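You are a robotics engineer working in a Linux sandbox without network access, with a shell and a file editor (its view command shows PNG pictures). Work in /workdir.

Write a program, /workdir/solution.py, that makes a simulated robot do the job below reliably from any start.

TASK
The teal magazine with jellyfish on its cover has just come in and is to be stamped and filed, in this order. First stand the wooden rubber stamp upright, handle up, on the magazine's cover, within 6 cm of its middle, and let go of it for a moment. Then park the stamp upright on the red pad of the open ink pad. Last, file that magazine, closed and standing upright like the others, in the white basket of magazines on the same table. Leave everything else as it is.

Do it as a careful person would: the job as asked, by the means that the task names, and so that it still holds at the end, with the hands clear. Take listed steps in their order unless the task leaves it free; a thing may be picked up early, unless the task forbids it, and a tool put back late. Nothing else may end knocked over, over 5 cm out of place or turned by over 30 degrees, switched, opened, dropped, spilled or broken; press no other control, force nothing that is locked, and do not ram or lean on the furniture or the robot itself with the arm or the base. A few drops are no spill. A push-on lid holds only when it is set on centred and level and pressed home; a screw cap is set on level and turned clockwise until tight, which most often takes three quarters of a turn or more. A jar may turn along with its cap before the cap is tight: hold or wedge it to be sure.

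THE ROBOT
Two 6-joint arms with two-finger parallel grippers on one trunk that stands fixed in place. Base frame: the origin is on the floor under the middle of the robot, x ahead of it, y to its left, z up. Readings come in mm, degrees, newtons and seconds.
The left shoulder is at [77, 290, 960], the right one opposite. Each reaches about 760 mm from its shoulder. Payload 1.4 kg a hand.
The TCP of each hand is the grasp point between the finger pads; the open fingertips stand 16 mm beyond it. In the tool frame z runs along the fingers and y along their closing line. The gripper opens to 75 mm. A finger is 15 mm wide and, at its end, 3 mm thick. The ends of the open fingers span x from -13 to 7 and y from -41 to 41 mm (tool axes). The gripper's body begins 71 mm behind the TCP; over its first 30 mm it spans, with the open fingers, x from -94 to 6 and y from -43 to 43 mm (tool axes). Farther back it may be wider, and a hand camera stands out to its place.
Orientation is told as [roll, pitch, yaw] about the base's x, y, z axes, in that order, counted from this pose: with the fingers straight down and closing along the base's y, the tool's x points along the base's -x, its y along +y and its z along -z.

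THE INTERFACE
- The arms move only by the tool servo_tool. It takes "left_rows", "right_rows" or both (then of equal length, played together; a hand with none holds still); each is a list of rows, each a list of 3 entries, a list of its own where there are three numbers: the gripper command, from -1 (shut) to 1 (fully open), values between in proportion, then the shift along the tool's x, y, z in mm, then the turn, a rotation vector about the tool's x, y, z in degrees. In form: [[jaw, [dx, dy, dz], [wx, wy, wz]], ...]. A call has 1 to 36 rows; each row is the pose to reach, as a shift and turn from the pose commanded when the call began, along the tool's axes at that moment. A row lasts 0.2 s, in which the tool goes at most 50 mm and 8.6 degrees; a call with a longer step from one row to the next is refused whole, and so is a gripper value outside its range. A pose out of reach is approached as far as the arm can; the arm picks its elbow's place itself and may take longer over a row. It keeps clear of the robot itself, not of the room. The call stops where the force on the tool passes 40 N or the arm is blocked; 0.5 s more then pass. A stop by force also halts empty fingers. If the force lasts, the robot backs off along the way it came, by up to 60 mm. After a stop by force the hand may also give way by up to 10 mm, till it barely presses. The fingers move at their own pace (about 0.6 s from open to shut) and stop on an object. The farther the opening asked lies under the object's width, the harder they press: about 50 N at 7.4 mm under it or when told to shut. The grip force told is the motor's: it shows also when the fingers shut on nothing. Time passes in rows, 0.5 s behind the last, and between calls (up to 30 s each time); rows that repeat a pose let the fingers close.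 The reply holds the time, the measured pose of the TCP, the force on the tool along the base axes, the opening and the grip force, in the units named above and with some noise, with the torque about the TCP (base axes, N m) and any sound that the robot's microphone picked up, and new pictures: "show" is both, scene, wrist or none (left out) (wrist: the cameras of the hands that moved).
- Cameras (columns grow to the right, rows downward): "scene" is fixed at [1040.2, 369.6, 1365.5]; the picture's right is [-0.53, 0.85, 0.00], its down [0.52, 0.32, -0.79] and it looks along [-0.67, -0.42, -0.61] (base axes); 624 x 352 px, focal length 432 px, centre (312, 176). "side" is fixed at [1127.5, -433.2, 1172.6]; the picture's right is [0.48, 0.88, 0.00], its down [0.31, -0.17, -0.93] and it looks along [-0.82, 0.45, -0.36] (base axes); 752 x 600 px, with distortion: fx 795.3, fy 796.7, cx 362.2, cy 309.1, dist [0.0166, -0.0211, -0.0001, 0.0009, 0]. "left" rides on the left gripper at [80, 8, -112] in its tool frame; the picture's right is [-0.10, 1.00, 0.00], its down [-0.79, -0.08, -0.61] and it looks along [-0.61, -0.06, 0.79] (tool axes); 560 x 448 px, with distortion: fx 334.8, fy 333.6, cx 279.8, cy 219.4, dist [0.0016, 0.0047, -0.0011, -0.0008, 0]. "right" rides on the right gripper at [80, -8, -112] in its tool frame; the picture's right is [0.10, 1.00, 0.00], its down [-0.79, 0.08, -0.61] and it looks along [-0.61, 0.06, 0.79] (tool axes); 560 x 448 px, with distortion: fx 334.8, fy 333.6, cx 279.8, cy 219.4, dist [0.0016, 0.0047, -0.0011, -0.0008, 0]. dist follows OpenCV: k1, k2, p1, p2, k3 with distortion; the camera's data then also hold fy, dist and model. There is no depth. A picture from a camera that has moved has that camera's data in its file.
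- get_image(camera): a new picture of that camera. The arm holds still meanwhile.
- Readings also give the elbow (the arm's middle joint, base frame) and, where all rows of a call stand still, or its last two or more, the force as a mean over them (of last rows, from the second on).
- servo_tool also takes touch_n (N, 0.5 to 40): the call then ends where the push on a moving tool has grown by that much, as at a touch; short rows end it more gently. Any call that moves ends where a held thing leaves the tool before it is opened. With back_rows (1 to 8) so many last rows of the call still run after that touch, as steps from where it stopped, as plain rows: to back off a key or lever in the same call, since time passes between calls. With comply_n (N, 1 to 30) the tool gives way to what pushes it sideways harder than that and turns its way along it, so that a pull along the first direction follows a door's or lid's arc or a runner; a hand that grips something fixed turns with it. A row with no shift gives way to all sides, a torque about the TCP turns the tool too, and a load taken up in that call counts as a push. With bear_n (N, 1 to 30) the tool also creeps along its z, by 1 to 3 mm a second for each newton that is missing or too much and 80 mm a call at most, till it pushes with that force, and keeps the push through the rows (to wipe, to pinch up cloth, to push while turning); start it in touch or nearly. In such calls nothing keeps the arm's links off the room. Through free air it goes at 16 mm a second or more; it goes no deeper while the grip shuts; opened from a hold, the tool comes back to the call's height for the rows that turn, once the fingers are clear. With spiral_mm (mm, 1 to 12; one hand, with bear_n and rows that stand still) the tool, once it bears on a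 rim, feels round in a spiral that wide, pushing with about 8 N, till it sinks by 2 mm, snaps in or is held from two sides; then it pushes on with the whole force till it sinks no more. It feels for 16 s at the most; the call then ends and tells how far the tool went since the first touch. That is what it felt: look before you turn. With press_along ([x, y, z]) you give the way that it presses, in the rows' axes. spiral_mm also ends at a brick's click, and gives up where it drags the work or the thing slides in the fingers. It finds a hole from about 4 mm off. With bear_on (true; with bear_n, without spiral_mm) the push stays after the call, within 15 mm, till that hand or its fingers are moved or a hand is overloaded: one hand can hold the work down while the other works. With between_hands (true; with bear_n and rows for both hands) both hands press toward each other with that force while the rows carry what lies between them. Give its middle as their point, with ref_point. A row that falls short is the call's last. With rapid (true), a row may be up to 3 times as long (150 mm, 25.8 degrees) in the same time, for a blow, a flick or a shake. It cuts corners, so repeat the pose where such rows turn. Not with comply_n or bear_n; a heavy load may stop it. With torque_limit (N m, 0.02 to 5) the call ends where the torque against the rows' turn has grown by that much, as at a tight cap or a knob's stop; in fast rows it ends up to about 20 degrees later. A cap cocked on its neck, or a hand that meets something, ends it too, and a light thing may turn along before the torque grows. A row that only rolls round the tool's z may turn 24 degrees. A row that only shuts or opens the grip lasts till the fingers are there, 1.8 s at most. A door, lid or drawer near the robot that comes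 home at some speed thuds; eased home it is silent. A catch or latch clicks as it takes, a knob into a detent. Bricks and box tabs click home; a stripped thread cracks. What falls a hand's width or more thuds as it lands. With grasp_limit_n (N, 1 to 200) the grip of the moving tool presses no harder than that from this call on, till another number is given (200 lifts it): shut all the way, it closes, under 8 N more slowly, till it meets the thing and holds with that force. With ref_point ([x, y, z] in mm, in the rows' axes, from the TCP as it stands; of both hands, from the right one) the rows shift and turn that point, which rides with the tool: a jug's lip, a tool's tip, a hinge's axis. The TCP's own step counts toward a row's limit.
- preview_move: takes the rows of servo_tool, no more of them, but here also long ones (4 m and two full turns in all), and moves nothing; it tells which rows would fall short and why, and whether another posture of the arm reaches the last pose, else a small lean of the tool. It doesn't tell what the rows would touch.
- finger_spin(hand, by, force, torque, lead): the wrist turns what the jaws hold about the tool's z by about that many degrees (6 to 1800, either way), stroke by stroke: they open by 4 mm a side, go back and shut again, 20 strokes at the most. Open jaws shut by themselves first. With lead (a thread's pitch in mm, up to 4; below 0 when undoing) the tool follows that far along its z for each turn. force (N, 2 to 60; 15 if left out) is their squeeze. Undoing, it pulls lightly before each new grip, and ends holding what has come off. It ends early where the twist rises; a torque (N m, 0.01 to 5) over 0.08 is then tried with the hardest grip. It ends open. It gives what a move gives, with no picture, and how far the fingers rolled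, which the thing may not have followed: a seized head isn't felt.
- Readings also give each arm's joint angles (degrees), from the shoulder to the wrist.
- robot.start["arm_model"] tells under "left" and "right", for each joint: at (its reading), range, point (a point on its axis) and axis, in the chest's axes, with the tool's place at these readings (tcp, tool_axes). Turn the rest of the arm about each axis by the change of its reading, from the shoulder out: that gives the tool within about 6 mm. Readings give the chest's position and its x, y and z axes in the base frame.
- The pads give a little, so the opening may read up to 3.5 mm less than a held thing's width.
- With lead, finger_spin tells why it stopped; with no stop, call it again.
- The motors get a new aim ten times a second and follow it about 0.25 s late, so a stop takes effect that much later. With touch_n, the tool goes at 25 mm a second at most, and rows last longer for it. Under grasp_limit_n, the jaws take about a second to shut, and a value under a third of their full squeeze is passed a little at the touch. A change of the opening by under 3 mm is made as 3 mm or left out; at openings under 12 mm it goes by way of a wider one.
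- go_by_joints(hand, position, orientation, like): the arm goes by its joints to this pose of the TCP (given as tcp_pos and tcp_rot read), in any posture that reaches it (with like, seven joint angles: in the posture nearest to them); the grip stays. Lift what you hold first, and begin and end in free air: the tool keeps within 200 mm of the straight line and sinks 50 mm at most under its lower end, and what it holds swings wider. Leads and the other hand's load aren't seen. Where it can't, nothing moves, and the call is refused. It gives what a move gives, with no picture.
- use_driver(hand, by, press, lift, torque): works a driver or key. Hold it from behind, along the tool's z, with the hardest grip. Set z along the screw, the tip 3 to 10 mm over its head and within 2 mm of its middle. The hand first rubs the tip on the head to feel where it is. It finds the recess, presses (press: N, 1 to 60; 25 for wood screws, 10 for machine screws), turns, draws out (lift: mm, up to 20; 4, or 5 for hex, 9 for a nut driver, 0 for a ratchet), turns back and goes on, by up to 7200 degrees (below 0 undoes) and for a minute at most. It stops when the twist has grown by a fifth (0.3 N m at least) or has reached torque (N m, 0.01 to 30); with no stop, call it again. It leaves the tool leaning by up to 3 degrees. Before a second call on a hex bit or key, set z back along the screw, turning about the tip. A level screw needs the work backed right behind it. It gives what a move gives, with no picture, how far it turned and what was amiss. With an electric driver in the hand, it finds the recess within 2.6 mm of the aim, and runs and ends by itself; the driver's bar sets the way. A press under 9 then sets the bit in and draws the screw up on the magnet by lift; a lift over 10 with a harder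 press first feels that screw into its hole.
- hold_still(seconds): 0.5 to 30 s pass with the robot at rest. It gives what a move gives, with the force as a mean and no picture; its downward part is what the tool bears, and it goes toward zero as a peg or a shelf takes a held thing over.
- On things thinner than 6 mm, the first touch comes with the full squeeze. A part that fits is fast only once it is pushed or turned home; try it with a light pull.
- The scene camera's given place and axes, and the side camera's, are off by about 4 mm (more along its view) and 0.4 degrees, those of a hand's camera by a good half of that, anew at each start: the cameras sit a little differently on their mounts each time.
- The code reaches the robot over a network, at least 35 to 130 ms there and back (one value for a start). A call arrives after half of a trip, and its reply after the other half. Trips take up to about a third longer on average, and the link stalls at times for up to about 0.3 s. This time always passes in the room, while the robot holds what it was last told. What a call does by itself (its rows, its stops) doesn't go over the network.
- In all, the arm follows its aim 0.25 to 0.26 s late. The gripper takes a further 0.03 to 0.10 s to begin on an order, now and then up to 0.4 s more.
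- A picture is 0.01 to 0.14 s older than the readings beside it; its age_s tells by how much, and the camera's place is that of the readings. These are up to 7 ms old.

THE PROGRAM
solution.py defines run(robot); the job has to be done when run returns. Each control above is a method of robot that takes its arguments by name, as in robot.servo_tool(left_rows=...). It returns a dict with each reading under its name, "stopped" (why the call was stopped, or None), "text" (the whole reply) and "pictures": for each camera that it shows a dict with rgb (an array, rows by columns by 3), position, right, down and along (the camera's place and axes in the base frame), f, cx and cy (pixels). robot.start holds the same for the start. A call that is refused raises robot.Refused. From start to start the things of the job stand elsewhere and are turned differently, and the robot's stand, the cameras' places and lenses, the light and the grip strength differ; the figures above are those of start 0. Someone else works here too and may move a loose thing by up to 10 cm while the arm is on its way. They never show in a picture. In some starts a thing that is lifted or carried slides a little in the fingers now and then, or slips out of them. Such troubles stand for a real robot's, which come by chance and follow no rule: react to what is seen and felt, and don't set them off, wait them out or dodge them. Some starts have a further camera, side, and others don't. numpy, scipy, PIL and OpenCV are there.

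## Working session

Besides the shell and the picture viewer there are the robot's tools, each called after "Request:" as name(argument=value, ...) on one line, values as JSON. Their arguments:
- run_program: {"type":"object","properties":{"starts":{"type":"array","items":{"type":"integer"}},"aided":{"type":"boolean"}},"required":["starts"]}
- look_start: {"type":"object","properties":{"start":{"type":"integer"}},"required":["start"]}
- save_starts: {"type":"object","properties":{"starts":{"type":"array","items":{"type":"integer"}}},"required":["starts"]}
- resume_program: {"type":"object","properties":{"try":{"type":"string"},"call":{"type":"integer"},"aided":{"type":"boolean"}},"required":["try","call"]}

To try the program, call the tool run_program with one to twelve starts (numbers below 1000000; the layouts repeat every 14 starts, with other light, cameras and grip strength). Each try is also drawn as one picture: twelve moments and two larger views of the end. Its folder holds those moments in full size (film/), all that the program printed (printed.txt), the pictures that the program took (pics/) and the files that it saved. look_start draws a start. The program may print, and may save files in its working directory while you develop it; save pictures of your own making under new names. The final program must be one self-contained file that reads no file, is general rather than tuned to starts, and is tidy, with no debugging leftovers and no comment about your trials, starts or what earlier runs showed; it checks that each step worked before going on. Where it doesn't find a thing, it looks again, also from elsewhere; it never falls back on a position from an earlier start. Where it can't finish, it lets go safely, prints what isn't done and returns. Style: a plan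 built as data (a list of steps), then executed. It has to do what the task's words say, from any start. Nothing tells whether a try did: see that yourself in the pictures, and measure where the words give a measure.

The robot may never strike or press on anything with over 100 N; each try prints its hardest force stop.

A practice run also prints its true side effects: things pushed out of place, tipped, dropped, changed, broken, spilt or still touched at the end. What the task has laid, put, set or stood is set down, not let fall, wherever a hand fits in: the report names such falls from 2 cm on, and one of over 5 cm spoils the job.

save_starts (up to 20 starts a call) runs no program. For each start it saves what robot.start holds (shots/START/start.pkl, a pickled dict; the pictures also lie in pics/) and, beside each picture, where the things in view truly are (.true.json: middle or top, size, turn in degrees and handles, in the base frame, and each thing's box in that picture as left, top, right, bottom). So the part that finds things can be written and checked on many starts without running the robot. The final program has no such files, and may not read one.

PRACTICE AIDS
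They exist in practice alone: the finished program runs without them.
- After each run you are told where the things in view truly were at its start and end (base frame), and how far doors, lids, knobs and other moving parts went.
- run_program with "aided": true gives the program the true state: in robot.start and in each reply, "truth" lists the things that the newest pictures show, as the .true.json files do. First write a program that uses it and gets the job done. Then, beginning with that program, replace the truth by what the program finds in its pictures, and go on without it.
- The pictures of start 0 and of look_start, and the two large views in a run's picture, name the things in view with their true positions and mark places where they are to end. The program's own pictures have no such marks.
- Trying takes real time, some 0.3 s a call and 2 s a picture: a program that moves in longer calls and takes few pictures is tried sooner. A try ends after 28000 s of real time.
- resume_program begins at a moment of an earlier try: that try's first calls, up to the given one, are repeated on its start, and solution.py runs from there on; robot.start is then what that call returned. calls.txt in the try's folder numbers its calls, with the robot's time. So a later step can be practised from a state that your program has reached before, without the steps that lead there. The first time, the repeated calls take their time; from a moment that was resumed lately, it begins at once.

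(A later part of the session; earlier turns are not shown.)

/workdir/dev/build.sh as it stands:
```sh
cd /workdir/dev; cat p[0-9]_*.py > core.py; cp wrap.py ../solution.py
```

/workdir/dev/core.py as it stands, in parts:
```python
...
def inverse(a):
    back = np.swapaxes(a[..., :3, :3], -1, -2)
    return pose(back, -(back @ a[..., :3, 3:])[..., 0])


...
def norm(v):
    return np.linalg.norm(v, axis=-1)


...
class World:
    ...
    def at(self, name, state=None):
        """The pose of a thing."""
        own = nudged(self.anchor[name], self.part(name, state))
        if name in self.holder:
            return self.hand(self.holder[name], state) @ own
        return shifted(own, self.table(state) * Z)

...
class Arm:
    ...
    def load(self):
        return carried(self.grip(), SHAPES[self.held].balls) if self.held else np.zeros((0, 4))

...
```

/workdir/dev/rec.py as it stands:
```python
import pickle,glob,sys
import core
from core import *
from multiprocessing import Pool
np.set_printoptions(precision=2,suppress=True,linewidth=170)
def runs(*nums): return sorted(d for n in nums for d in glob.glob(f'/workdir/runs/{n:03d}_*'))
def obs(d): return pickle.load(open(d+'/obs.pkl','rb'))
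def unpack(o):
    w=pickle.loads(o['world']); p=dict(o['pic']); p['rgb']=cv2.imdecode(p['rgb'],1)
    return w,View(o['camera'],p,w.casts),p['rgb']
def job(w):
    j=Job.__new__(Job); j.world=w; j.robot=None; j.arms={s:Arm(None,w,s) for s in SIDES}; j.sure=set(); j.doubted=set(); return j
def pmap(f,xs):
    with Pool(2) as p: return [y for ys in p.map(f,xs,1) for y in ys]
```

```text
truly, at the start (base frame, mm): rubber stamp middle [445.0, 70.0, 759.0], turned 154.0 degrees; magazine middle [560.0, -110.0, 819.0], turned 0.0 degrees; ink pad top [436.0, -299.0, 734.0], turned -88.0 degrees; white plastic basket top [480.0, 200.0, 723.0], turned 0.0 degrees; magazine middle [481.0, 282.0, 858.0], turned 0.0 degrees; front half of issue one middle [481.0, 280.0, 858.0], turned to -0.0 degrees (shut 0.0, open 178.0); magazine middle [491.0, 278.0, 863.0], turned 0.0 degrees; magazine middle [480.0, 267.0, 860.0], turned 0.0 degrees; magazine middle [481.0, 272.0, 856.0], turned 0.0 degrees; front half of issue two middle [491.0, 275.0, 864.0], turned to -0.0 degrees (shut 0.0, open 178.0); magazine middle [476.0, 258.0, 864.0], turned 0.0 degrees; front half of issue four middle [480.0, 265.0, 861.0], turned to -0.0 degrees (shut 0.0, open 178.0); plastic basket middle [510.0, -110.0, 769.0], turned 0.0 degrees; front half of issue three middle [481.0, 269.0, 856.0], turned to -0.0 degrees (shut 0.0, open 178.0); front half of issue six middle [476.0, 255.0, 865.0], turned to -0.0 degrees (shut 0.0, open 178.0); front half of issue fourteen middle [560.0, -110.0, 822.0], turned to -0.0 degrees (shut 0.0, open 178.0)
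truly, at the end (base frame, mm): rubber stamp middle [441.0, -300.0, 773.0], turned 91.0 degrees; magazine middle [480.0, 194.0, 855.0], turned 0.0 degrees; ink pad top [436.0, -299.0, 734.0], turned -88.0 degrees; magazine middle [476.0, 258.0, 864.0], turned 0.0 degrees; front half of issue six middle [476.0, 256.0, 865.0], turned to -0.0 degrees (shut 0.0, open 178.0); magazine middle [480.0, 268.0, 860.0], turned 0.0 degrees; magazine middle [491.0, 278.0, 863.0], turned 0.0 degrees; front half of issue two middle [491.0, 276.0, 864.0], turned to -0.0 degrees (shut 0.0, open 178.0); front half of issue four middle [480.0, 265.0, 861.0], turned to -0.0 degrees (shut 0.0, open 178.0); magazine middle [481.0, 272.0, 856.0], turned 0.0 degrees; front half of issue three middle [481.0, 269.0, 856.0], turned to -0.0 degrees (shut 0.0, open 178.0); magazine middle [477.0, 248.0, 862.0], turned 0.0 degrees; front half of issue eight middle [477.0, 245.0, 862.0], turned to -0.0 degrees (shut 0.0, open 178.0); magazine middle [479.0, 262.0, 853.0], turned 0.0 degrees; front half of issue five middle [479.0, 259.0, 854.0], turned to -0.0 degrees (shut 0.0, open 178.0); magazine middle [481.0, 252.0, 857.0], turned 0.0 degrees
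truly, parts that move: front half of issue one turns from 0 (shut) to 178 (open) degrees: -0 at the start, -0 to -0 on the way, -0 at the end; front half of issue two turns from 0 (shut) to 178 (open) degrees: -0 at the start, -0 to -0 on the way, -0 at the end; front half of issue four turns from 0 (shut) to 178 (open) degrees: -0 at the start, -0 to -0 on the way, -0 at the end; front half of issue three turns from 0 (shut) to 178 (open) degrees: -0 at the start, -0 to -0 on the way, -0 at the end; front half of issue six turns from 0 (shut) to 178 (open) degrees: -0 at the start, -0 to -0 on the way, -0 at the end; front half of issue fourteen turns from 0 (shut) to 178 (open) degrees: -0 at the start, -0 to -0 on the way, -0 at the end; parcel scale tare button slides from 0 (shut) to 2 (open) mm: -0 at the start, -0 to -0 on the way, -0 at the end; front half of issue thirteen turns from 0 (shut) to 178 (open) degrees: -0 at the start, -0 to -0 on the way, -0 at the end

start 305: the program ran to its end; ended at 256 s after 110 calls; force stops 0; side effects: none; picture: runs/020_start305/film.png
truly, at the start (base frame, mm): rubber stamp middle [392.0, 141.0, 759.0], turned 107.0 degrees; magazine middle [610.0, -10.0, 819.0], turned 0.0 degrees; ink pad top [440.0, -280.0, 734.0], turned 145.0 degrees; white plastic basket top [530.0, 300.0, 723.0], turned 0.0 degrees; front half of issue thirteen middle [531.0, 301.0, 857.0], turned to -0.0 degrees (shut 0.0, open 178.0); magazine middle [531.0, 304.0, 856.0], turned 0.0 degrees; front half of issue twelve middle [537.0, 313.0, 858.0], turned to -0.0 degrees (shut 0.0, open 178.0); front half of issue eleven middle [529.0, 324.0, 859.0], turned to -0.0 degrees (shut 0.0, open 178.0); magazine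 middle [537.0, 315.0, 857.0], turned 0.0 degrees; magazine middle [529.0, 326.0, 858.0], turned 0.0 degrees; front half of issue ten middle [533.0, 335.0, 860.0], turned to -0.0 degrees (shut 0.0, open 178.0); front half of issue eight middle [527.0, 345.0, 862.0], turned to -0.0 degrees (shut 0.0, open 178.0); magazine middle [533.0, 337.0, 859.0], turned 0.0 degrees; magazine middle [527.0, 348.0, 862.0], turned 0.0 degrees; front half of issue nine middle [532.0, 339.0, 855.0], turned to -0.0 degrees (shut 0.0, open 178.0); magazine middle [532.0, 342.0, 855.0], turned 0.0 degrees
truly, at the end (base frame, mm): rubber stamp middle [441.0, -282.0, 773.0], turned -34.0 degrees; magazine middle [530.0, 295.0, 855.0], turned 0.0 degrees; ink pad top [440.0, -280.0, 734.0], turned 145.0 degrees; front half of issue six middle [526.0, 356.0, 865.0], turned to -0.0 degrees (shut 0.0, open 178.0); magazine middle [526.0, 358.0, 864.0], turned 0.0 degrees; magazine middle [527.0, 348.0, 862.0], turned 0.0 degrees; front half of issue eight middle [527.0, 345.0, 862.0], turned to -0.0 degrees (shut 0.0, open 178.0); front half of issue four middle [530.0, 365.0, 861.0], turned to -0.0 degrees (shut 0.0, open 178.0); magazine middle [530.0, 368.0, 860.0], turned 0.0 degrees; front half of issue one middle [530.0, 380.0, 858.0], turned to -0.0 degrees (shut 0.0, open 178.0); magazine middle [530.0, 382.0, 858.0], turned 0.0 degrees; front half of issue three middle [531.0, 370.0, 856.0], turned to -0.0 degrees (shut 0.0, open 178.0); magazine middle [531.0, 372.0, 856.0], turned 0.0 degrees; front half of issue two middle [540.0, 376.0, 864.0], turned to -0.0 degrees (shut 0.0, open 178.0); magazine middle [531.0, 352.0, 857.0], turned 0.0 degrees; magazine middle [540.0, 378.0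, 863.0], turned 0.0 degrees
truly, parts that move: front half of issue thirteen turns from 0 (shut) to 178 (open) degrees: -0 at the start, -0 to -0 on the way, -0 at the end; front half of issue twelve turns from 0 (shut) to 178 (open) degrees: -0 at the start, -0 to -0 on the way, -0 at the end; front half of issue eleven turns from 0 (shut) to 178 (open) degrees: -0 at the start, -0 to -0 on the way, -0 at the end; front half of issue ten turns from 0 (shut) to 178 (open) degrees: -0 at the start, -0 to -0 on the way, -0 at the end; front half of issue eight turns from 0 (shut) to 178 (open) degrees: -0 at the start, -0 to -0 on the way, -0 at the end; front half of issue nine turns from 0 (shut) to 178 (open) degrees: -0 at the start, -0 to -0 on the way, -0 at the end; front half of issue six turns from 0 (shut) to 178 (open) degrees: -0 at the start, -0 to -0 on the way, -0 at the end; front half of issue four turns from 0 (shut) to 178 (open) degrees: -0 at the start, -0 to -0 on the way, -0 at the end

start 306: the program ran to its end; ended at 275 s after 120 calls; force stops 0; side effects: none; picture: runs/020_start306/film.png
truly, at the start (base frame, mm): rubber stamp middle [393.0, -12.0, 759.0], turned 96.0 degrees; magazine middle [610.0, -10.0, 819.0], turned 0.0 degrees; ink pad top [488.0, -231.0, 734.0], turned -131.0 degrees; white plastic basket top [530.0, 300.0, 723.0], turned 0.0 degrees; front half of issue thirteen middle [532.0, 301.0, 857.0], turned to -0.0 degrees (shut 0.0, open 178.0); magazine middle [532.0, 304.0, 856.0], turned 0.0 degrees; front half of issue eleven middle [529.0, 324.0, 859.0], turned to -0.0 degrees (shut 0.0, open 178.0); front half of issue twelve middle [537.0, 313.0, 858.0], turned to -0.0 degrees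 (shut 0.0, open 178.0); magazine middle [529.0, 326.0, 858.0], turned 0.0 degrees; magazine middle [537.0, 315.0, 857.0], turned 0.0 degrees; front half of issue ten middle [533.0, 335.0, 860.0], turned to -0.0 degrees (shut 0.0, open 178.0); front half of issue eight middle [527.0, 345.0, 862.0], turned to -0.0 degrees (shut 0.0, open 178.0); magazine middle [533.0, 337.0, 859.0], turned 0.0 degrees; magazine middle [527.0, 348.0, 862.0], turned 0.0 degrees; front half of issue nine middle [532.0, 339.0, 855.0], turned to -0.0 degrees (shut 0.0, open 178.0); magazine middle [532.0, 342.0, 855.0], turned 0.0 degrees
truly, at the end (base frame, mm): rubber stamp middle [492.0, -232.0, 773.0], turned 48.0 degrees; magazine middle [530.0, 295.0, 855.0], turned 0.0 degrees; ink pad top [488.0, -231.0, 734.0], turned -131.0 degrees; white plastic basket top [530.0, 300.0, 723.0], turned 0.0 degrees; magazine middle [526.0, 358.0, 864.0], turned 0.0 degrees; front half of issue six middle [526.0, 356.0, 865.0], turned to -0.0 degrees (shut 0.0, open 178.0); magazine middle [527.0, 348.0, 862.0], turned 0.0 degrees; front half of issue eight middle [527.0, 345.0, 862.0], turned to -0.0 degrees (shut 0.0, open 178.0); front half of issue four middle [530.0, 365.0, 861.0], turned to -0.0 degrees (shut 0.0, open 178.0); magazine middle [530.0, 368.0, 860.0], turned 0.0 degrees; front half of issue one middle [531.0, 380.0, 858.0], turned to -0.0 degrees (shut 0.0, open 178.0); magazine middle [531.0, 382.0, 858.0], turned 0.0 degrees; front half of issue three middle [531.0, 369.0, 856.0], turned to -0.0 degrees (shut 0.0, open 178.0); magazine middle [531.0, 372.0, 856.0], turned 0.0 degrees; front half of issue two middle [541.0, 375.0, 864.0], turned to -0.0 degrees (shut 0.0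, open 178.0); magazine middle [541.0, 378.0, 863.0], turned 0.0 degrees
truly, parts that move: front half of issue thirteen turns from 0 (shut) to 178 (open) degrees: -0 at the start, -0 to -0 on the way, -0 at the end; front half of issue eleven turns from 0 (shut) to 178 (open) degrees: -0 at the start, -0 to -0 on the way, -0 at the end; front half of issue twelve turns from 0 (shut) to 178 (open) degrees: -0 at the start, -0 to -0 on the way, -0 at the end; front half of issue ten turns from 0 (shut) to 178 (open) degrees: -0 at the start, -0 to -0 on the way, -0 at the end; front half of issue eight turns from 0 (shut) to 178 (open) degrees: -0 at the start, -0 to -0 on the way, -0 at the end; front half of issue nine turns from 0 (shut) to 178 (open) degrees: -0 at the start, -0 to -0 on the way, -0 at the end; front half of issue six turns from 0 (shut) to 178 (open) degrees: -0 at the start, -0 to -0 on the way, -0 at the end; front half of issue four turns from 0 (shut) to 178 (open) degrees: -0 at the start, -0 to -0 on the way, -0 at the end

start 307: the program ran to its end; ended at 291 s after 119 calls; force stops 0; side effects: none; picture: runs/020_start307/film.png
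truly, at the start (base frame, mm): rubber stamp middle [380.0, 144.0, 759.0], turned -46.0 degrees; magazine middle [560.0, -10.0, 819.0], turned 0.0 degrees; ink pad top [461.0, -363.0, 734.0], turned 66.0 degrees; front half of issue thirteen middle [482.0, 301.0, 857.0], turned to -0.0 degrees (shut 0.0, open 178.0); magazine middle [482.0, 304.0, 856.0], turned 0.0 degrees; front half of issue twelve middle [487.0, 313.0, 858.0], turned to -0.0 degrees (shut 0.0, open 178.0); front half of issue eleven middle [479.0, 324.0, 859.0], turned to -0.0 degrees (shut 0.0, open 178.0); magazine middle [487.0, 315.0, 857.0], turned 0.0 degrees; magazine middle [479.0, 326.0, 858.0], turned 0.0 degrees; front half of issue ten middle [483.0, 335.0, 860.0], turned to -0.0 degrees (shut 0.0, open 178.0); front half of issue eight middle [477.0, 345.0, 862.0], turned to -0.0 degrees (shut 0.0, open 178.0); magazine middle [483.0, 337.0, 859.0], turned 0.0 degrees; magazine middle [477.0, 348.0, 862.0], turned 0.0 degrees; front half of issue nine middle [482.0, 339.0, 855.0], turned to -0.0 degrees (shut 0.0, open 178.0); magazine middle [482.0, 342.0, 855.0], turned 0.0 degrees; front half of issue six middle [476.0, 355.0, 865.0], turned to -0.0 degrees (shut 0.0, open 178.0)
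truly, at the end (base frame, mm): rubber stamp middle [461.0, -362.0, 773.0], turned 66.0 degrees; magazine middle [481.0, 295.0, 855.0], turned 0.0 degrees; ink pad top [461.0, -363.0, 734.0], turned 66.0 degrees; front half of issue six middle [476.0, 356.0, 864.0], turned to -0.0 degrees (shut 0.0, open 178.0); magazine middle [476.0, 358.0, 864.0], turned 0.0 degrees; magazine middle [477.0, 348.0, 862.0], turned 0.0 degrees; front half of issue eight middle [477.0, 345.0, 862.0], turned to -0.0 degrees (shut 0.0, open 178.0); front half of issue four middle [480.0, 365.0, 861.0], turned to -0.0 degrees (shut 0.0, open 178.0); magazine middle [480.0, 368.0, 860.0], turned 0.0 degrees; front half of issue one middle [480.0, 380.0, 858.0], turned to -0.0 degrees (shut 0.0, open 178.0); magazine middle [480.0, 382.0, 858.0], turned 0.0 degrees; front half of issue two middle [490.0, 376.0, 863.0], turned to -0.0 degrees (shut 0.0, open 178.0); magazine middle [490.0, 378.0, 863.0], turned 0.0 degrees; front half of issue three middle [481.0, 370.0, 856.0], turned to -0.0 degrees (shut 0.0, open 178.0); magazine middle [481.0, 372.0, 856.0], turned 0.0 degrees; magazine middle [481.0, 352.0, 857.0], turned 0.0 degrees
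truly, parts that move: front half of issue thirteen turns from 0 (shut) to 178 (open) degrees: -0 at the start, -0 to -0 on the way, -0 at the end; front half of issue twelve turns from 0 (shut) to 178 (open) degrees: -0 at the start, -0 to -0 on the way, -0 at the end; front half of issue eleven turns from 0 (shut) to 178 (open) degrees: -0 at the start, -0 to -0 on the way, -0 at the end; front half of issue ten turns from 0 (shut) to 178 (open) degrees: -0 at the start, -0 to -0 on the way, -0 at the end; front half of issue eight turns from 0 (shut) to 178 (open) degrees: -0 at the start, -0 to -0 on the way, -0 at the end; front half of issue nine turns from 0 (shut) to 178 (open) degrees: -0 at the start, -0 to -0 on the way, -0 at the end; front half of issue six turns from 0 (shut) to 178 (open) degrees: -0 at the start, -0 to -0 on the way, -0 at the end; front half of issue four turns from 0 (shut) to 178 (open) degrees: -0 at the start, -0 to -0 on the way, -0 at the end

start 308: the program ran to its end; ended at 277 s after 120 calls; force stops 0; side effects: none; picture: runs/020_start308/film.png
truly, at the start (base frame, mm): rubber stamp middle [401.0, 120.0, 759.0], turned 18.0 degrees; magazine middle [610.0, -60.0, 819.0], turned 0.0 degrees; ink pad top [470.0, -311.0, 734.0], turned 22.0 degrees; white plastic basket top [530.0, 250.0, 723.0], turned 0.0 degrees; front half of issue one middle [531.0, 330.0, 858.0], turned to -0.0 degrees (shut 0.0, open 178.0); magazine middle [526.0, 308.0, 864.0], turned 0.0 degrees; magazine middle [530.0, 317.0, 860.0], turned 0.0 degrees; front half of issue six middle [526.0, 305.0, 865.0], turned to -0.0 degrees (shut 0.0, open 178.0); front half of issue four middle [530.0, 315.0, 861.0],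 turned to -0.0 degrees (shut 0.0, open 178.0); magazine middle [531.0, 322.0, 856.0], turned 0.0 degrees; front half of issue three middle [531.0, 319.0, 856.0], turned to -0.0 degrees (shut 0.0, open 178.0); magazine middle [541.0, 328.0, 863.0], turned 0.0 degrees; front half of issue two middle [541.0, 325.0, 864.0], turned to -0.0 degrees (shut 0.0, open 178.0); magazine middle [529.0, 311.0, 853.0], turned 0.0 degrees; magazine middle [527.0, 298.0, 862.0], turned 0.0 degrees; front half of issue five middle [529.0, 309.0, 854.0], turned to -0.0 degrees (shut 0.0, open 178.0)
truly, at the end (base frame, mm): rubber stamp middle [472.0, -312.0, 773.0], turned 22.0 degrees; magazine middle [532.0, 245.0, 855.0], turned 0.0 degrees; ink pad top [470.0, -311.0, 734.0], turned 22.0 degrees; magazine middle [526.0, 308.0, 864.0], turned 0.0 degrees; front half of issue six middle [526.0, 306.0, 865.0], turned to -0.0 degrees (shut 0.0, open 178.0); magazine middle [530.0, 318.0, 860.0], turned 0.0 degrees; front half of issue four middle [530.0, 315.0, 861.0], turned to -0.0 degrees (shut 0.0, open 178.0); magazine middle [527.0, 298.0, 862.0], turned 0.0 degrees; front half of issue eight middle [527.0, 295.0, 862.0], turned to -0.0 degrees (shut 0.0, open 178.0); magazine middle [531.0, 322.0, 856.0], turned 0.0 degrees; magazine middle [541.0, 328.0, 863.0], turned 0.0 degrees; front half of issue three middle [531.0, 319.0, 856.0], turned to -0.0 degrees (shut 0.0, open 178.0); front half of issue two middle [541.0, 325.0, 864.0], turned to -0.0 degrees (shut 0.0, open 178.0); magazine middle [529.0, 312.0, 853.0], turned 0.0 degrees; front half of issue five middle [529.0, 309.0, 854.0], turned to -0.0 degrees (shut 0.0, open 178.0); magazine middle [531.0, 302.0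, 857.0], turned 0.0 degrees
truly, parts that move: front half of issue one turns from 0 (shut) to 178 (open) degrees: -0 at the start, -0 to -0 on the way, -0 at the end; front half of issue six turns from 0 (shut) to 178 (open) degrees: -0 at the start, -0 to -0 on the way, -0 at the end; front half of issue four turns from 0 (shut) to 178 (open) degrees: -0 at the start, -0 to -0 on the way, -0 at the end; front half of issue three turns from 0 (shut) to 178 (open) degrees: -0 at the start, -0 to -0 on the way, -0 at the end; front half of issue two turns from 0 (shut) to 178 (open) degrees: -0 at the start, -0 to -0 on the way, -0 at the end; front half of issue five turns from 0 (shut) to 178 (open) degrees: -0 at the start, -0 to -0 on the way, -0 at the end; front half of issue eight turns from 0 (shut) to 178 (open) degrees: -0 at the start, -0 to -0 on the way, -0 at the end; front half of issue fourteen turns from 0 (shut) to 178 (open) degrees: -0 at the start, -0 to -0 on the way, -0 at the end

start 309: the program ran to its end; ended at 300 s after 123 calls; force stops 0; side effects: none; picture: runs/020_start309/film.png
truly, at the start (base frame, mm): rubber stamp middle [342.0, -95.0, 759.0], turned 89.0 degrees; magazine middle [560.0, -60.0, 819.0], turned 0.0 degrees; ink pad top [368.0, -401.0, 734.0], turned -89.0 degrees; front half of issue thirteen middle [482.0, 251.0, 857.0], turned to -0.0 degrees (shut 0.0, open 178.0); magazine middle [482.0, 254.0, 856.0], turned 0.0 degrees; front half of issue twelve middle [487.0, 263.0, 858.0], turned to -0.0 degrees (shut 0.0, open 178.0); front half of issue eleven middle [479.0, 274.0, 859.0], turned to -0.0 degrees (shut 0.0, open 178.0); magazine middle [487.0, 265.0, 857.0], turned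 0.0 degrees; magazine middle [479.0, 276.0, 858.0], turned 0.0 degrees; front half of issue ten middle [483.0, 285.0, 860.0], turned to -0.0 degrees (shut 0.0, open 178.0); magazine middle [483.0, 287.0, 859.0], turned 0.0 degrees; front half of issue eight middle [477.0, 295.0, 862.0], turned to -0.0 degrees (shut 0.0, open 178.0); front half of issue nine middle [482.0, 289.0, 855.0], turned to -0.0 degrees (shut 0.0, open 178.0); magazine middle [477.0, 298.0, 862.0], turned 0.0 degrees; magazine middle [482.0, 292.0, 855.0], turned 0.0 degrees; plastic basket middle [510.0, -60.0, 769.0], turned 0.0 degrees
truly, at the end (base frame, mm): rubber stamp middle [370.0, -401.0, 773.0], turned -90.0 degrees; magazine middle [480.0, 245.0, 855.0], turned 0.0 degrees; ink pad top [368.0, -401.0, 734.0], turned -89.0 degrees; magazine middle [476.0, 308.0, 864.0], turned 0.0 degrees; front half of issue six middle [476.0, 306.0, 865.0], turned to -0.0 degrees (shut 0.0, open 178.0); front half of issue one middle [481.0, 330.0, 858.0], turned to -0.0 degrees (shut 0.0, open 178.0); front half of issue four middle [480.0, 315.0, 861.0], turned to -0.0 degrees (shut 0.0, open 178.0); magazine middle [491.0, 328.0, 863.0], turned 0.0 degrees; front half of issue two middle [491.0, 326.0, 864.0], turned to -0.0 degrees (shut 0.0, open 178.0); magazine middle [477.0, 298.0, 862.0], turned 0.0 degrees; front half of issue eight middle [477.0, 295.0, 862.0], turned to -0.0 degrees (shut 0.0, open 178.0); front half of issue three middle [481.0, 319.0, 856.0], turned to -0.0 degrees (shut 0.0, open 178.0); front half of issue seven middle [481.0, 299.0, 857.0], turned to -0.0 degrees (shut 0.0, open 178.0); magazine middle [483.0, 287.0, 859.0], turned 0.0 degrees; front half of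 issue ten middle [483.0, 285.0, 860.0], turned to -0.0 degrees (shut 0.0, open 178.0); magazine middle [482.0, 292.0, 855.0], turned 0.0 degrees
truly, parts that move: front half of issue thirteen turns from 0 (shut) to 178 (open) degrees: -0 at the start, -0 to -0 on the way, -0 at the end; front half of issue twelve turns from 0 (shut) to 178 (open) degrees: -0 at the start, -0 to -0 on the way, -0 at the end; front half of issue eleven turns from 0 (shut) to 178 (open) degrees: -0 at the start, -0 to -0 on the way, -0 at the end; front half of issue ten turns from 0 (shut) to 178 (open) degrees: -0 at the start, -0 to -0 on the way, -0 at the end; front half of issue eight turns from 0 (shut) to 178 (open) degrees: -0 at the start, -0 to -0 on the way, -0 at the end; front half of issue nine turns from 0 (shut) to 178 (open) degrees: -0 at the start, -0 to -0 on the way, -0 at the end; front half of issue six turns from 0 (shut) to 178 (open) degrees: -0 at the start, -0 to -0 on the way, -0 at the end; front half of issue one turns from 0 (shut) to 178 (open) degrees: -0 at the start, -0 to -0 on the way, -0 at the end
```

```bash
cd /workdir/dev; mkdir -p v4 && cp p?_*.py core.py v4/; cat > t47.py <<'EOF'
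# margins from logs: peak force, least route room, stamp offset on magazine (estimate), sounds
from rec import *
import re
def f(d):
    st,calls=pickle.load(open(d+'/calls.pkl','rb')); L=open(d+'/log.txt').read()
    F=[(norm(np.array(c['F'])),c['call']) for c in calls if c['F']]
    room=min(map(int,re.findall(r'route \w+ room (-?\d+)',L)))
    m=int(re.findall(r'\[ *(\d+) [ \d.]+\] take_stamp pad',L)[0])
    O=[o for o in obs(d) if o['call']>m][1]; w=pickle.loads(O['world']); own=inverse(w.at('magazine'))@w.at('stamp')
    sh=[float(x) for x in re.findall(r'(?:left|right) .*sta\+\d+/([\d.]+)',L)]
    return [f"{d[14:]:13s} F {max(F)[0]:4.1f}@{max(F)[1]:3d} room {room:2d} off {norm(own[:2,3]):.0f} minshare {min(sh):.2f} {' '.join(re.findall(r'heard: (\S+)',L))} {' '.join(re.findall(r'skew (\S+)',L))}"]
print('\n'.join(pmap(f,runs(*map(int,sys.argv[1:])))))
EOF
export OPENBLAS_NUM_THREADS=1; python3 t47.py 19 20
```

```text
019_start200  F 11.5@ 11 room 14 off 29 minshare 0.75  
019_start201  F 10.5@ 23 room 15 off 28 minshare 0.62  
019_start202  F 11.8@ 51 room 17 off 27 minshare 0.57  
019_start203  F 10.3@ 19 room 12 off 27 minshare 0.76  
019_start204  F  7.1@  4 room 11 off 28 minshare 0.76  
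019_start205  F  7.1@ 22 room 12 off 32 minshare 0.75  
019_start206  F  8.0@ 46 room 15 off 30 minshare 0.75  
019_start207  F 10.0@ 24 room 16 off 30 minshare 0.55  
019_start208  F 13.5@ 45 room 11 off 28 minshare 0.55  
019_start209  F  7.6@ 54 room 16 off 25 minshare 0.65  
019_start210  F  8.7@ 91 room 16 off 30 minshare 0.65  
019_start211  F  7.2@ 23 room 11 off 27 minshare 0.79  
020_start212  F  6.5@ 22 room 15 off 29 minshare 0.80  
020_start213  F  7.4@ 40 room 14 off 28 minshare 0.62  
020_start300  F  7.5@ 42 room 16 off 30 minshare 0.56  
020_start301  F  9.7@ 18 room 13 off 31 minshare 0.86  
020_start302  F 12.3@ 43 room 13 off 28 minshare 0.85  
020_start303  F  7.6@ 48 room 15 off 33 minshare 0.74  
020_start304  F  9.1@ 48 room 16 off 29 minshare 0.80  
020_start305  F 10.0@ 25 room 13 off 30 minshare 0.55  
020_start306  F  8.2@ 53 room 15 off 28 minshare 0.50  
020_start307  F  8.3@  4 room 15 off 26 minshare 0.73  -2.0
020_start308  F  7.8@ 43 room 16 off 30 minshare 0.62  
020_start309  F  7.5@ 50 room 12 off 28 minshare 0.73  
```

```bash
cd /workdir && cp dev/core.py solution.py && grep -nE 'open\(|pickle|truth|import |print\(' solution.py; grep -niE '#.*(start|trial|run |try|tried|earlier|debug)' solution.py; md5sum solution.py
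```

```text
8:import functools
9:import itertools
10:from collections import namedtuple
12:import cv2
13:import numpy as np
14:from scipy.spatial import cKDTree
15:from scipy.spatial.transform import Rotation
1513:            print("Trouble in trying to %s: %s." % (step.goal, trouble))
1523:            print("Not done: %s." % "; ".join(left.goal for left in PLAN[number:len(PLAN) - cleared]))
26:# ---------------------------------------------------------------- geometry
310:# surface, each with the turns to try; solid: the distance to it; balls: its shape when carried.
1023:# tilt: the best one; tilts, rolls, azimuths: those to try, in the stamp's frame.
17e909183f4f61a62972cf1d2a6b2a3e  solution.py
```

Request:
run_program(starts=[5000,5001,5002,5003,5004,5005,5006,5007,5008,5009,5010,5011])

```text
start 5000: the program ran to its end; ended at 265 s after 114 calls; force stops 0; side effects: none; picture: runs/021_start5000/film.png
truly, at the start (base frame, mm): rubber stamp middle [326.0, 31.0, 759.0], turned 108.0 degrees; magazine middle [560.0, -110.0, 819.0], turned 0.0 degrees; ink pad top [330.0, -419.0, 734.0], turned -83.0 degrees; white plastic basket top [480.0, 200.0, 723.0], turned 0.0 degrees; front half of issue thirteen middle [482.0, 201.0, 857.0], turned to -0.0 degrees (shut 0.0, open 178.0); magazine middle [482.0, 204.0, 856.0], turned 0.0 degrees; front half of issue eleven middle [479.0, 224.0, 859.0], turned to -0.0 degrees (shut 0.0, open 178.0); front half of issue twelve middle [487.0, 213.0, 858.0], turned to -0.0 degrees (shut 0.0, open 178.0); magazine middle [479.0, 226.0, 858.0], turned 0.0 degrees; magazine middle [487.0, 215.0, 857.0], turned 0.0 degrees; plastic basket middle [510.0, -110.0, 769.0], turned 0.0 degrees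; front half of issue fourteen middle [560.0, -110.0, 822.0], turned to -0.0 degrees (shut 0.0, open 178.0); front half of issue ten middle [483.0, 235.0, 860.0], turned to -0.0 degrees (shut 0.0, open 178.0); front half of issue eight middle [477.0, 245.0, 862.0], turned to -0.0 degrees (shut 0.0, open 178.0); magazine middle [483.0, 237.0, 859.0], turned 0.0 degrees; magazine middle [477.0, 248.0, 862.0], turned 0.0 degrees
truly, at the end (base frame, mm): rubber stamp middle [329.0, -420.0, 773.0], turned -83.0 degrees; magazine middle [479.0, 193.0, 855.0], turned 0.0 degrees; ink pad top [330.0, -419.0, 734.0], turned -83.0 degrees; front half of issue one middle [481.0, 280.0, 858.0], turned to -0.0 degrees (shut 0.0, open 178.0); front half of issue six middle [476.0, 256.0, 865.0], turned to -0.0 degrees (shut 0.0, open 178.0); front half of issue two middle [491.0, 275.0, 864.0], turned to -0.0 degrees (shut 0.0, open 178.0); front half of issue eight middle [477.0, 245.0, 862.0], turned to -0.0 degrees (shut 0.0, open 178.0); front half of issue ten middle [483.0, 235.0, 860.0], turned to -0.0 degrees (shut 0.0, open 178.0); magazine middle [479.0, 226.0, 858.0], turned 0.0 degrees; front half of issue eleven middle [479.0, 224.0, 859.0], turned to -0.0 degrees (shut 0.0, open 178.0); front half of issue twelve middle [487.0, 213.0, 858.0], turned to -0.0 degrees (shut 0.0, open 178.0); front half of issue thirteen middle [482.0, 201.0, 857.0], turned to -0.0 degrees (shut 0.0, open 178.0); front half of issue fourteen middle [479.0, 190.0, 855.0], turned to -0.0 degrees (shut 0.0, open 178.0); ink pad middle [366.0, -415.0, 728.0], turned -83.0 degrees; plastic basket middle [480.0, 200.0, 769.0], turned 0.0 degrees
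truly, parts that move: front half of issue thirteen turns from 0 (shut) to 178 (open) degrees: -0 at the start, -0 to -0 on the way, -0 at the end; front half of issue eleven turns from 0 (shut) to 178 (open) degrees: -0 at the start, -0 to -0 on the way, -0 at the end; front half of issue twelve turns from 0 (shut) to 178 (open) degrees: -0 at the start, -0 to -0 on the way, -0 at the end; front half of issue fourteen turns from 0 (shut) to 178 (open) degrees: -0 at the start, -0 to -0 on the way, -0 at the end; front half of issue ten turns from 0 (shut) to 178 (open) degrees: -0 at the start, -0 to -0 on the way, -0 at the end; front half of issue eight turns from 0 (shut) to 178 (open) degrees: -0 at the start, -0 to -0 on the way, -0 at the end; front half of issue one turns from 0 (shut) to 178 (open) degrees: -0 at the start, -0 to -0 on the way, -0 at the end; front half of issue six turns from 0 (shut) to 178 (open) degrees: -0 at the start, -0 to -0 on the way, -0 at the end

start 5001: the program ran to its end; ended at 263 s after 115 calls; force stops 0; side effects: none; picture: runs/021_start5001/film.png
truly, at the start (base frame, mm): rubber stamp middle [331.0, 27.0, 759.0], turned -77.0 degrees; magazine middle [560.0, -60.0, 819.0], turned 0.0 degrees; ink pad top [392.0, -294.0, 734.0], turned -162.0 degrees; front half of issue thirteen middle [482.0, 251.0, 857.0], turned to -0.0 degrees (shut 0.0, open 178.0); magazine middle [482.0, 254.0, 856.0], turned 0.0 degrees; front half of issue twelve middle [487.0, 263.0, 858.0], turned to -0.0 degrees (shut 0.0, open 178.0); front half of issue eleven middle [479.0, 274.0, 859.0], turned to -0.0 degrees (shut 0.0, open 178.0); magazine middle [487.0, 265.0, 857.0], turned 0.0 degrees; magazine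 middle [479.0, 276.0, 858.0], turned 0.0 degrees; front half of issue ten middle [483.0, 285.0, 860.0], turned to -0.0 degrees (shut 0.0, open 178.0); magazine middle [483.0, 287.0, 859.0], turned 0.0 degrees; front half of issue eight middle [477.0, 295.0, 862.0], turned to -0.0 degrees (shut 0.0, open 178.0); magazine middle [477.0, 298.0, 862.0], turned 0.0 degrees; front half of issue nine middle [482.0, 289.0, 855.0], turned to -0.0 degrees (shut 0.0, open 178.0); magazine middle [482.0, 292.0, 855.0], turned 0.0 degrees; front half of issue six middle [476.0, 305.0, 865.0], turned to -0.0 degrees (shut 0.0, open 178.0)
truly, at the end (base frame, mm): rubber stamp middle [393.0, -295.0, 773.0], turned -162.0 degrees; magazine middle [479.0, 242.0, 854.0], turned 0.0 degrees; ink pad top [392.0, -294.0, 734.0], turned -162.0 degrees; magazine middle [476.0, 308.0, 864.0], turned 0.0 degrees; front half of issue six middle [476.0, 306.0, 865.0], turned to -0.0 degrees (shut 0.0, open 178.0); magazine middle [480.0, 318.0, 860.0], turned 0.0 degrees; front half of issue four middle [480.0, 315.0, 861.0], turned to -0.0 degrees (shut 0.0, open 178.0); magazine middle [491.0, 328.0, 863.0], turned 0.0 degrees; front half of issue two middle [491.0, 326.0, 864.0], turned to -0.0 degrees (shut 0.0, open 178.0); magazine middle [477.0, 298.0, 862.0], turned 0.0 degrees; magazine middle [481.0, 322.0, 856.0], turned 0.0 degrees; front half of issue eight middle [477.0, 295.0, 862.0], turned to -0.0 degrees (shut 0.0, open 178.0); front half of issue three middle [481.0, 319.0, 856.0], turned to -0.0 degrees (shut 0.0, open 178.0); magazine middle [479.0, 312.0, 853.0], turned 0.0 degrees; magazine middle [481.0, 302.0, 857.0], turned 0.0 degrees; front half of issue seven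 middle [481.0, 299.0, 857.0], turned to -0.0 degrees (shut 0.0, open 178.0)
truly, parts that move: front half of issue thirteen turns from 0 (shut) to 178 (open) degrees: -0 at the start, -0 to -0 on the way, -0 at the end; front half of issue twelve turns from 0 (shut) to 178 (open) degrees: -0 at the start, -0 to -0 on the way, -0 at the end; front half of issue eleven turns from 0 (shut) to 178 (open) degrees: -0 at the start, -0 to -0 on the way, -0 at the end; front half of issue ten turns from 0 (shut) to 178 (open) degrees: -0 at the start, -0 to -0 on the way, -0 at the end; front half of issue eight turns from 0 (shut) to 178 (open) degrees: -0 at the start, -0 to -0 on the way, -0 at the end; front half of issue nine turns from 0 (shut) to 178 (open) degrees: -0 at the start, -0 to -0 on the way, -0 at the end; front half of issue six turns from 0 (shut) to 178 (open) degrees: -0 at the start, -0 to -0 on the way, -0 at the end; front half of issue one turns from 0 (shut) to 178 (open) degrees: -0 at the start, -0 to -0 on the way, -0 at the end

start 5002: the program ran to its end; ended at 268 s after 116 calls; force stops 0; side effects: none; picture: runs/021_start5002/film.png
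truly, at the start (base frame, mm): rubber stamp middle [380.0, 82.0, 759.0], turned 40.0 degrees; magazine middle [560.0, -60.0, 819.0], turned 0.0 degrees; ink pad top [430.0, -393.0, 734.0], turned -67.0 degrees; white plastic basket top [480.0, 250.0, 723.0], turned 0.0 degrees; front half of issue thirteen middle [482.0, 251.0, 857.0], turned to -0.0 degrees (shut 0.0, open 178.0); magazine middle [482.0, 254.0, 856.0], turned 0.0 degrees; front half of issue eleven middle [479.0, 274.0, 859.0], turned to -0.0 degrees (shut 0.0, open 178.0); front half of issue twelve middle [487.0, 263.0, 858.0], turned to -0.0 degrees (shut 0.0, open 178.0); magazine middle [479.0, 276.0, 858.0], turned 0.0 degrees; magazine middle [487.0, 265.0, 857.0], turned 0.0 degrees; front half of issue ten middle [483.0, 285.0, 860.0], turned to -0.0 degrees (shut 0.0, open 178.0); front half of issue eight middle [477.0, 295.0, 862.0], turned to -0.0 degrees (shut 0.0, open 178.0); magazine middle [483.0, 287.0, 859.0], turned 0.0 degrees; magazine middle [477.0, 298.0, 862.0], turned 0.0 degrees; front half of issue nine middle [482.0, 289.0, 855.0], turned to -0.0 degrees (shut 0.0, open 178.0); front half of issue six middle [476.0, 305.0, 865.0], turned to -0.0 degrees (shut 0.0, open 178.0)
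truly, at the end (base frame, mm): rubber stamp middle [431.0, -397.0, 773.0], turned -67.0 degrees; magazine middle [481.0, 245.0, 855.0], turned 0.0 degrees; ink pad top [430.0, -393.0, 734.0], turned -67.0 degrees; white plastic basket top [480.0, 250.0, 723.0], turned 0.0 degrees; magazine middle [476.0, 308.0, 864.0], turned 0.0 degrees; front half of issue six middle [476.0, 306.0, 865.0], turned to -0.0 degrees (shut 0.0, open 178.0); magazine middle [481.0, 332.0, 858.0], turned 0.0 degrees; front half of issue one middle [481.0, 330.0, 858.0], turned to -0.0 degrees (shut 0.0, open 178.0); magazine middle [480.0, 318.0, 860.0], turned 0.0 degrees; front half of issue four middle [480.0, 315.0, 861.0], turned to -0.0 degrees (shut 0.0, open 178.0); magazine middle [491.0, 328.0, 863.0], turned 0.0 degrees; front half of issue two middle [491.0, 326.0, 864.0], turned to -0.0 degrees (shut 0.0, open 178.0); magazine middle [477.0, 298.0, 862.0], turned 0.0 degrees; magazine middle [481.0, 322.0, 856.0], turned 0.0 degrees; front half of issue three middle [481.0, 319.0, 856.0], turned to -0.0 degrees (shut 0.0, open 178.0); front half of issue eight middle [477.0, 295.0, 862.0], turned to -0.0 degrees (shut 0.0, open 178.0)
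truly, parts that move: front half of issue thirteen turns from 0 (shut) to 178 (open) degrees: -0 at the start, -0 to -0 on the way, -0 at the end; front half of issue eleven turns from 0 (shut) to 178 (open) degrees: -0 at the start, -0 to -0 on the way, -0 at the end; front half of issue twelve turns from 0 (shut) to 178 (open) degrees: -0 at the start, -0 to -0 on the way, -0 at the end; front half of issue ten turns from 0 (shut) to 178 (open) degrees: -0 at the start, -0 to -0 on the way, -0 at the end; front half of issue eight turns from 0 (shut) to 178 (open) degrees: -0 at the start, -0 to -0 on the way, -0 at the end; front half of issue nine turns from 0 (shut) to 178 (open) degrees: -0 at the start, -0 to -0 on the way, -0 at the end; front half of issue six turns from 0 (shut) to 178 (open) degrees: -0 at the start, -0 to -0 on the way, -0 at the end; front half of issue one turns from 0 (shut) to 178 (open) degrees: -0 at the start, -0 to -0 on the way, -0 at the end

start 5003: the program ran to its end; ended at 285 s after 120 calls; force stops 0; side effects: none; picture: runs/021_start5003/film.png
truly, at the start (base frame, mm): rubber stamp middle [495.0, 137.0, 759.0], turned -162.0 degrees; magazine middle [610.0, -10.0, 819.0], turned 0.0 degrees; ink pad top [537.0, -176.0, 734.0], turned 99.0 degrees; front half of issue thirteen middle [532.0, 301.0, 857.0], turned to -0.0 degrees (shut 0.0, open 178.0); magazine middle [532.0, 304.0, 856.0], turned 0.0 degrees; front half of issue eleven middle [529.0, 324.0, 859.0], turned to -0.0 degrees (shut 0.0, open 178.0); front half of issue twelve middle [537.0, 313.0, 858.0], turned to -0.0 degrees (shut 0.0, open 178.0); magazine middle [529.0, 326.0, 858.0], turned 0.0 degrees; magazine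 middle [537.0, 315.0, 857.0], turned 0.0 degrees; front half of issue ten middle [533.0, 335.0, 860.0], turned to -0.0 degrees (shut 0.0, open 178.0); front half of issue eight middle [527.0, 345.0, 862.0], turned to -0.0 degrees (shut 0.0, open 178.0); magazine middle [533.0, 337.0, 859.0], turned 0.0 degrees; magazine middle [527.0, 348.0, 862.0], turned 0.0 degrees; front half of issue nine middle [532.0, 339.0, 855.0], turned to -0.0 degrees (shut 0.0, open 178.0); front half of issue six middle [526.0, 355.0, 865.0], turned to -0.0 degrees (shut 0.0, open 178.0); magazine middle [532.0, 342.0, 855.0], turned 0.0 degrees
truly, at the end (base frame, mm): rubber stamp middle [540.0, -178.0, 773.0], turned -82.0 degrees; magazine middle [531.0, 293.0, 855.0], turned 0.0 degrees; ink pad top [537.0, -176.0, 734.0], turned 99.0 degrees; front half of issue six middle [526.0, 356.0, 865.0], turned to -0.0 degrees (shut 0.0, open 178.0); magazine middle [526.0, 358.0, 864.0], turned 0.0 degrees; magazine middle [527.0, 348.0, 862.0], turned 0.0 degrees; front half of issue eight middle [527.0, 345.0, 862.0], turned to -0.0 degrees (shut 0.0, open 178.0); front half of issue four middle [530.0, 365.0, 861.0], turned to -0.0 degrees (shut 0.0, open 178.0); magazine middle [530.0, 368.0, 860.0], turned 0.0 degrees; front half of issue three middle [531.0, 369.0, 856.0], turned to -0.0 degrees (shut 0.0, open 178.0); magazine middle [531.0, 372.0, 856.0], turned 0.0 degrees; front half of issue seven middle [531.0, 349.0, 857.0], turned to -0.0 degrees (shut 0.0, open 178.0); magazine middle [531.0, 352.0, 857.0], turned 0.0 degrees; front half of issue five middle [529.0, 359.0, 854.0], turned to -0.0 degrees (shut 0.0, open 178.0); magazine middle [529.0, 362.0, 853.0], turned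 0.0 degrees; front half of issue two middle [541.0, 375.0, 864.0], turned to -0.0 degrees (shut 0.0, open 178.0)
truly, parts that move: front half of issue thirteen turns from 0 (shut) to 178 (open) degrees: -0 at the start, -0 to -0 on the way, -0 at the end; front half of issue eleven turns from 0 (shut) to 178 (open) degrees: -0 at the start, -0 to -0 on the way, -0 at the end; front half of issue twelve turns from 0 (shut) to 178 (open) degrees: -0 at the start, -0 to -0 on the way, -0 at the end; front half of issue ten turns from 0 (shut) to 178 (open) degrees: -0 at the start, -0 to -0 on the way, -0 at the end; front half of issue eight turns from 0 (shut) to 178 (open) degrees: -0 at the start, -0 to -0 on the way, -0 at the end; front half of issue nine turns from 0 (shut) to 178 (open) degrees: -0 at the start, -0 to -0 on the way, -0 at the end; front half of issue six turns from 0 (shut) to 178 (open) degrees: -0 at the start, -0 to -0 on the way, -0 at the end; front half of issue four turns from 0 (shut) to 178 (open) degrees: -0 at the start, -0 to -0 on the way, -0 at the end

start 5004: the program ran to its end; ended at 315 s after 130 calls; force stops 0; side effects: none; picture: runs/021_start5004/film.png
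truly, at the start (base frame, mm): rubber stamp middle [335.0, -40.0, 759.0], turned -83.0 degrees; magazine middle [560.0, -110.0, 819.0], turned 0.0 degrees; ink pad top [394.0, -468.0, 734.0], turned -54.0 degrees; white plastic basket top [480.0, 200.0, 723.0], turned 0.0 degrees; front half of issue thirteen middle [482.0, 201.0, 857.0], turned to -0.0 degrees (shut 0.0, open 178.0); magazine middle [482.0, 204.0, 856.0], turned 0.0 degrees; front half of issue eleven middle [479.0, 224.0, 859.0], turned to -0.0 degrees (shut 0.0, open 178.0); front half of issue twelve middle [487.0, 213.0, 858.0], turned to -0.0 degrees (shut 0.0, open 178.0); magazine middle [479.0, 226.0, 858.0], turned 0.0 degrees; magazine middle [487.0, 215.0, 857.0], turned 0.0 degrees; front half of issue ten middle [483.0, 235.0, 860.0], turned to -0.0 degrees (shut 0.0, open 178.0); front half of issue eight middle [477.0, 245.0, 862.0], turned to -0.0 degrees (shut 0.0, open 178.0); magazine middle [483.0, 237.0, 859.0], turned 0.0 degrees; magazine middle [477.0, 248.0, 862.0], turned 0.0 degrees; front half of issue nine middle [482.0, 239.0, 855.0], turned to -0.0 degrees (shut 0.0, open 178.0); front half of issue six middle [476.0, 255.0, 865.0], turned to -0.0 degrees (shut 0.0, open 178.0)
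truly, at the end (base frame, mm): rubber stamp middle [394.0, -468.0, 773.0], turned -54.0 degrees; magazine middle [481.0, 196.0, 855.0], turned 0.0 degrees; ink pad top [394.0, -468.0, 734.0], turned -54.0 degrees; white plastic basket top [480.0, 200.0, 723.0], turned 0.0 degrees; magazine middle [476.0, 258.0, 864.0], turned 0.0 degrees; front half of issue six middle [476.0, 256.0, 865.0], turned to -0.0 degrees (shut 0.0, open 178.0); magazine middle [491.0, 278.0, 863.0], turned 0.0 degrees; magazine middle [480.0, 268.0, 860.0], turned 0.0 degrees; front half of issue two middle [491.0, 275.0, 864.0], turned to -0.0 degrees (shut 0.0, open 178.0); front half of issue four middle [480.0, 265.0, 861.0], turned to -0.0 degrees (shut 0.0, open 178.0); magazine middle [481.0, 272.0, 856.0], turned 0.0 degrees; front half of issue three middle [481.0, 269.0, 856.0], turned to -0.0 degrees (shut 0.0, open 178.0); magazine middle [477.0, 248.0, 862.0], turned 0.0 degrees; front half of issue eight middle [477.0, 245.0, 862.0], turned to -0.0 degrees (shut 0.0, open 178.0); magazine middle [479.0, 262.0, 853.0], turned 0.0 degrees; front half of issue five middle [479.0, 259.0, 854.0], turned to -0.0 degrees (shut 0.0, open 178.0)
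truly, parts that move: front half of issue thirteen turns from 0 (shut) to 178 (open) degrees: -0 at the start, -0 to -0 on the way, -0 at the end; front half of issue eleven turns from 0 (shut) to 178 (open) degrees: -0 at the start, -0 to -0 on the way, -0 at the end; front half of issue twelve turns from 0 (shut) to 178 (open) degrees: -0 at the start, -0 to -0 on the way, -0 at the end; front half of issue ten turns from 0 (shut) to 178 (open) degrees: -0 at the start, -0 to -0 on the way, -0 at the end; front half of issue eight turns from 0 (shut) to 178 (open) degrees: -0 at the start, -0 to -0 on the way, -0 at the end; front half of issue nine turns from 0 (shut) to 178 (open) degrees: -0 at the start, -0 to -0 on the way, -0 at the end; front half of issue six turns from 0 (shut) to 178 (open) degrees: -0 at the start, -0 to -0 on the way, -0 at the end; front half of issue one turns from 0 (shut) to 178 (open) degrees: -0 at the start, -0 to -0 on the way, -0 at the end

start 5005: the program ran to its end; ended at 264 s after 111 calls; force stops 0; side effects: none; picture: runs/021_start5005/film.png
truly, at the start (base frame, mm): rubber stamp middle [431.0, 91.0, 759.0], turned 77.0 degrees; magazine middle [560.0, -60.0, 819.0], turned 0.0 degrees; ink pad top [524.0, -269.0, 734.0], turned 91.0 degrees; white plastic basket top [480.0, 250.0, 723.0], turned 0.0 degrees; front half of issue thirteen middle [482.0, 251.0, 857.0], turned to -0.0 degrees (shut 0.0, open 178.0); magazine middle [482.0, 254.0, 856.0], turned 0.0 degrees; front half of issue eleven middle [479.0, 274.0, 859.0], turned to -0.0 degrees (shut 0.0, open 178.0); front half of issue twelve middle [487.0, 263.0, 858.0], turned to -0.0 degrees (shut 0.0, open 178.0); magazine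 middle [479.0, 276.0, 858.0], turned 0.0 degrees; magazine middle [487.0, 265.0, 857.0], turned 0.0 degrees; front half of issue ten middle [483.0, 285.0, 860.0], turned to -0.0 degrees (shut 0.0, open 178.0); front half of issue eight middle [477.0, 295.0, 862.0], turned to -0.0 degrees (shut 0.0, open 178.0); magazine middle [483.0, 287.0, 859.0], turned 0.0 degrees; magazine middle [477.0, 298.0, 862.0], turned 0.0 degrees; front half of issue nine middle [482.0, 289.0, 855.0], turned to -0.0 degrees (shut 0.0, open 178.0); front half of issue six middle [476.0, 305.0, 865.0], turned to -0.0 degrees (shut 0.0, open 178.0)
truly, at the end (base frame, mm): rubber stamp middle [526.0, -269.0, 773.0], turned 91.0 degrees; magazine middle [481.0, 245.0, 855.0], turned 0.0 degrees; ink pad top [524.0, -269.0, 734.0], turned 91.0 degrees; white plastic basket top [480.0, 250.0, 723.0], turned 0.0 degrees; magazine middle [476.0, 308.0, 864.0], turned 0.0 degrees; front half of issue six middle [476.0, 306.0, 865.0], turned to -0.0 degrees (shut 0.0, open 178.0); front half of issue one middle [481.0, 330.0, 858.0], turned to -0.0 degrees (shut 0.0, open 178.0); magazine middle [480.0, 318.0, 860.0], turned 0.0 degrees; front half of issue four middle [480.0, 315.0, 861.0], turned to -0.0 degrees (shut 0.0, open 178.0); magazine middle [491.0, 328.0, 863.0], turned 0.0 degrees; front half of issue two middle [491.0, 325.0, 864.0], turned to -0.0 degrees (shut 0.0, open 178.0); magazine middle [477.0, 298.0, 862.0], turned 0.0 degrees; front half of issue eight middle [477.0, 295.0, 862.0], turned to -0.0 degrees (shut 0.0, open 178.0); magazine middle [483.0, 287.0, 859.0], turned 0.0 degrees; front half of issue ten middle [483.0, 285.0, 860.0], turned to -0.0 degrees (shut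 0.0, open 178.0); magazine middle [479.0, 276.0, 858.0], turned 0.0 degrees
truly, parts that move: front half of issue thirteen turns from 0 (shut) to 178 (open) degrees: -0 at the start, -0 to -0 on the way, -0 at the end; front half of issue eleven turns from 0 (shut) to 178 (open) degrees: -0 at the start, -0 to -0 on the way, -0 at the end; front half of issue twelve turns from 0 (shut) to 178 (open) degrees: -0 at the start, -0 to -0 on the way, -0 at the end; front half of issue ten turns from 0 (shut) to 178 (open) degrees: -0 at the start, -0 to -0 on the way, -0 at the end; front half of issue eight turns from 0 (shut) to 178 (open) degrees: -0 at the start, -0 to -0 on the way, -0 at the end; front half of issue nine turns from 0 (shut) to 178 (open) degrees: -0 at the start, -0 to -0 on the way, -0 at the end; front half of issue six turns from 0 (shut) to 178 (open) degrees: -0 at the start, -0 to -0 on the way, -0 at the end; front half of issue one turns from 0 (shut) to 178 (open) degrees: -0 at the start, -0 to -0 on the way, -0 at the end

start 5006: the program ran to its end; ended at 251 s after 116 calls; force stops 0; side effects: none; picture: runs/021_start5006/film.png
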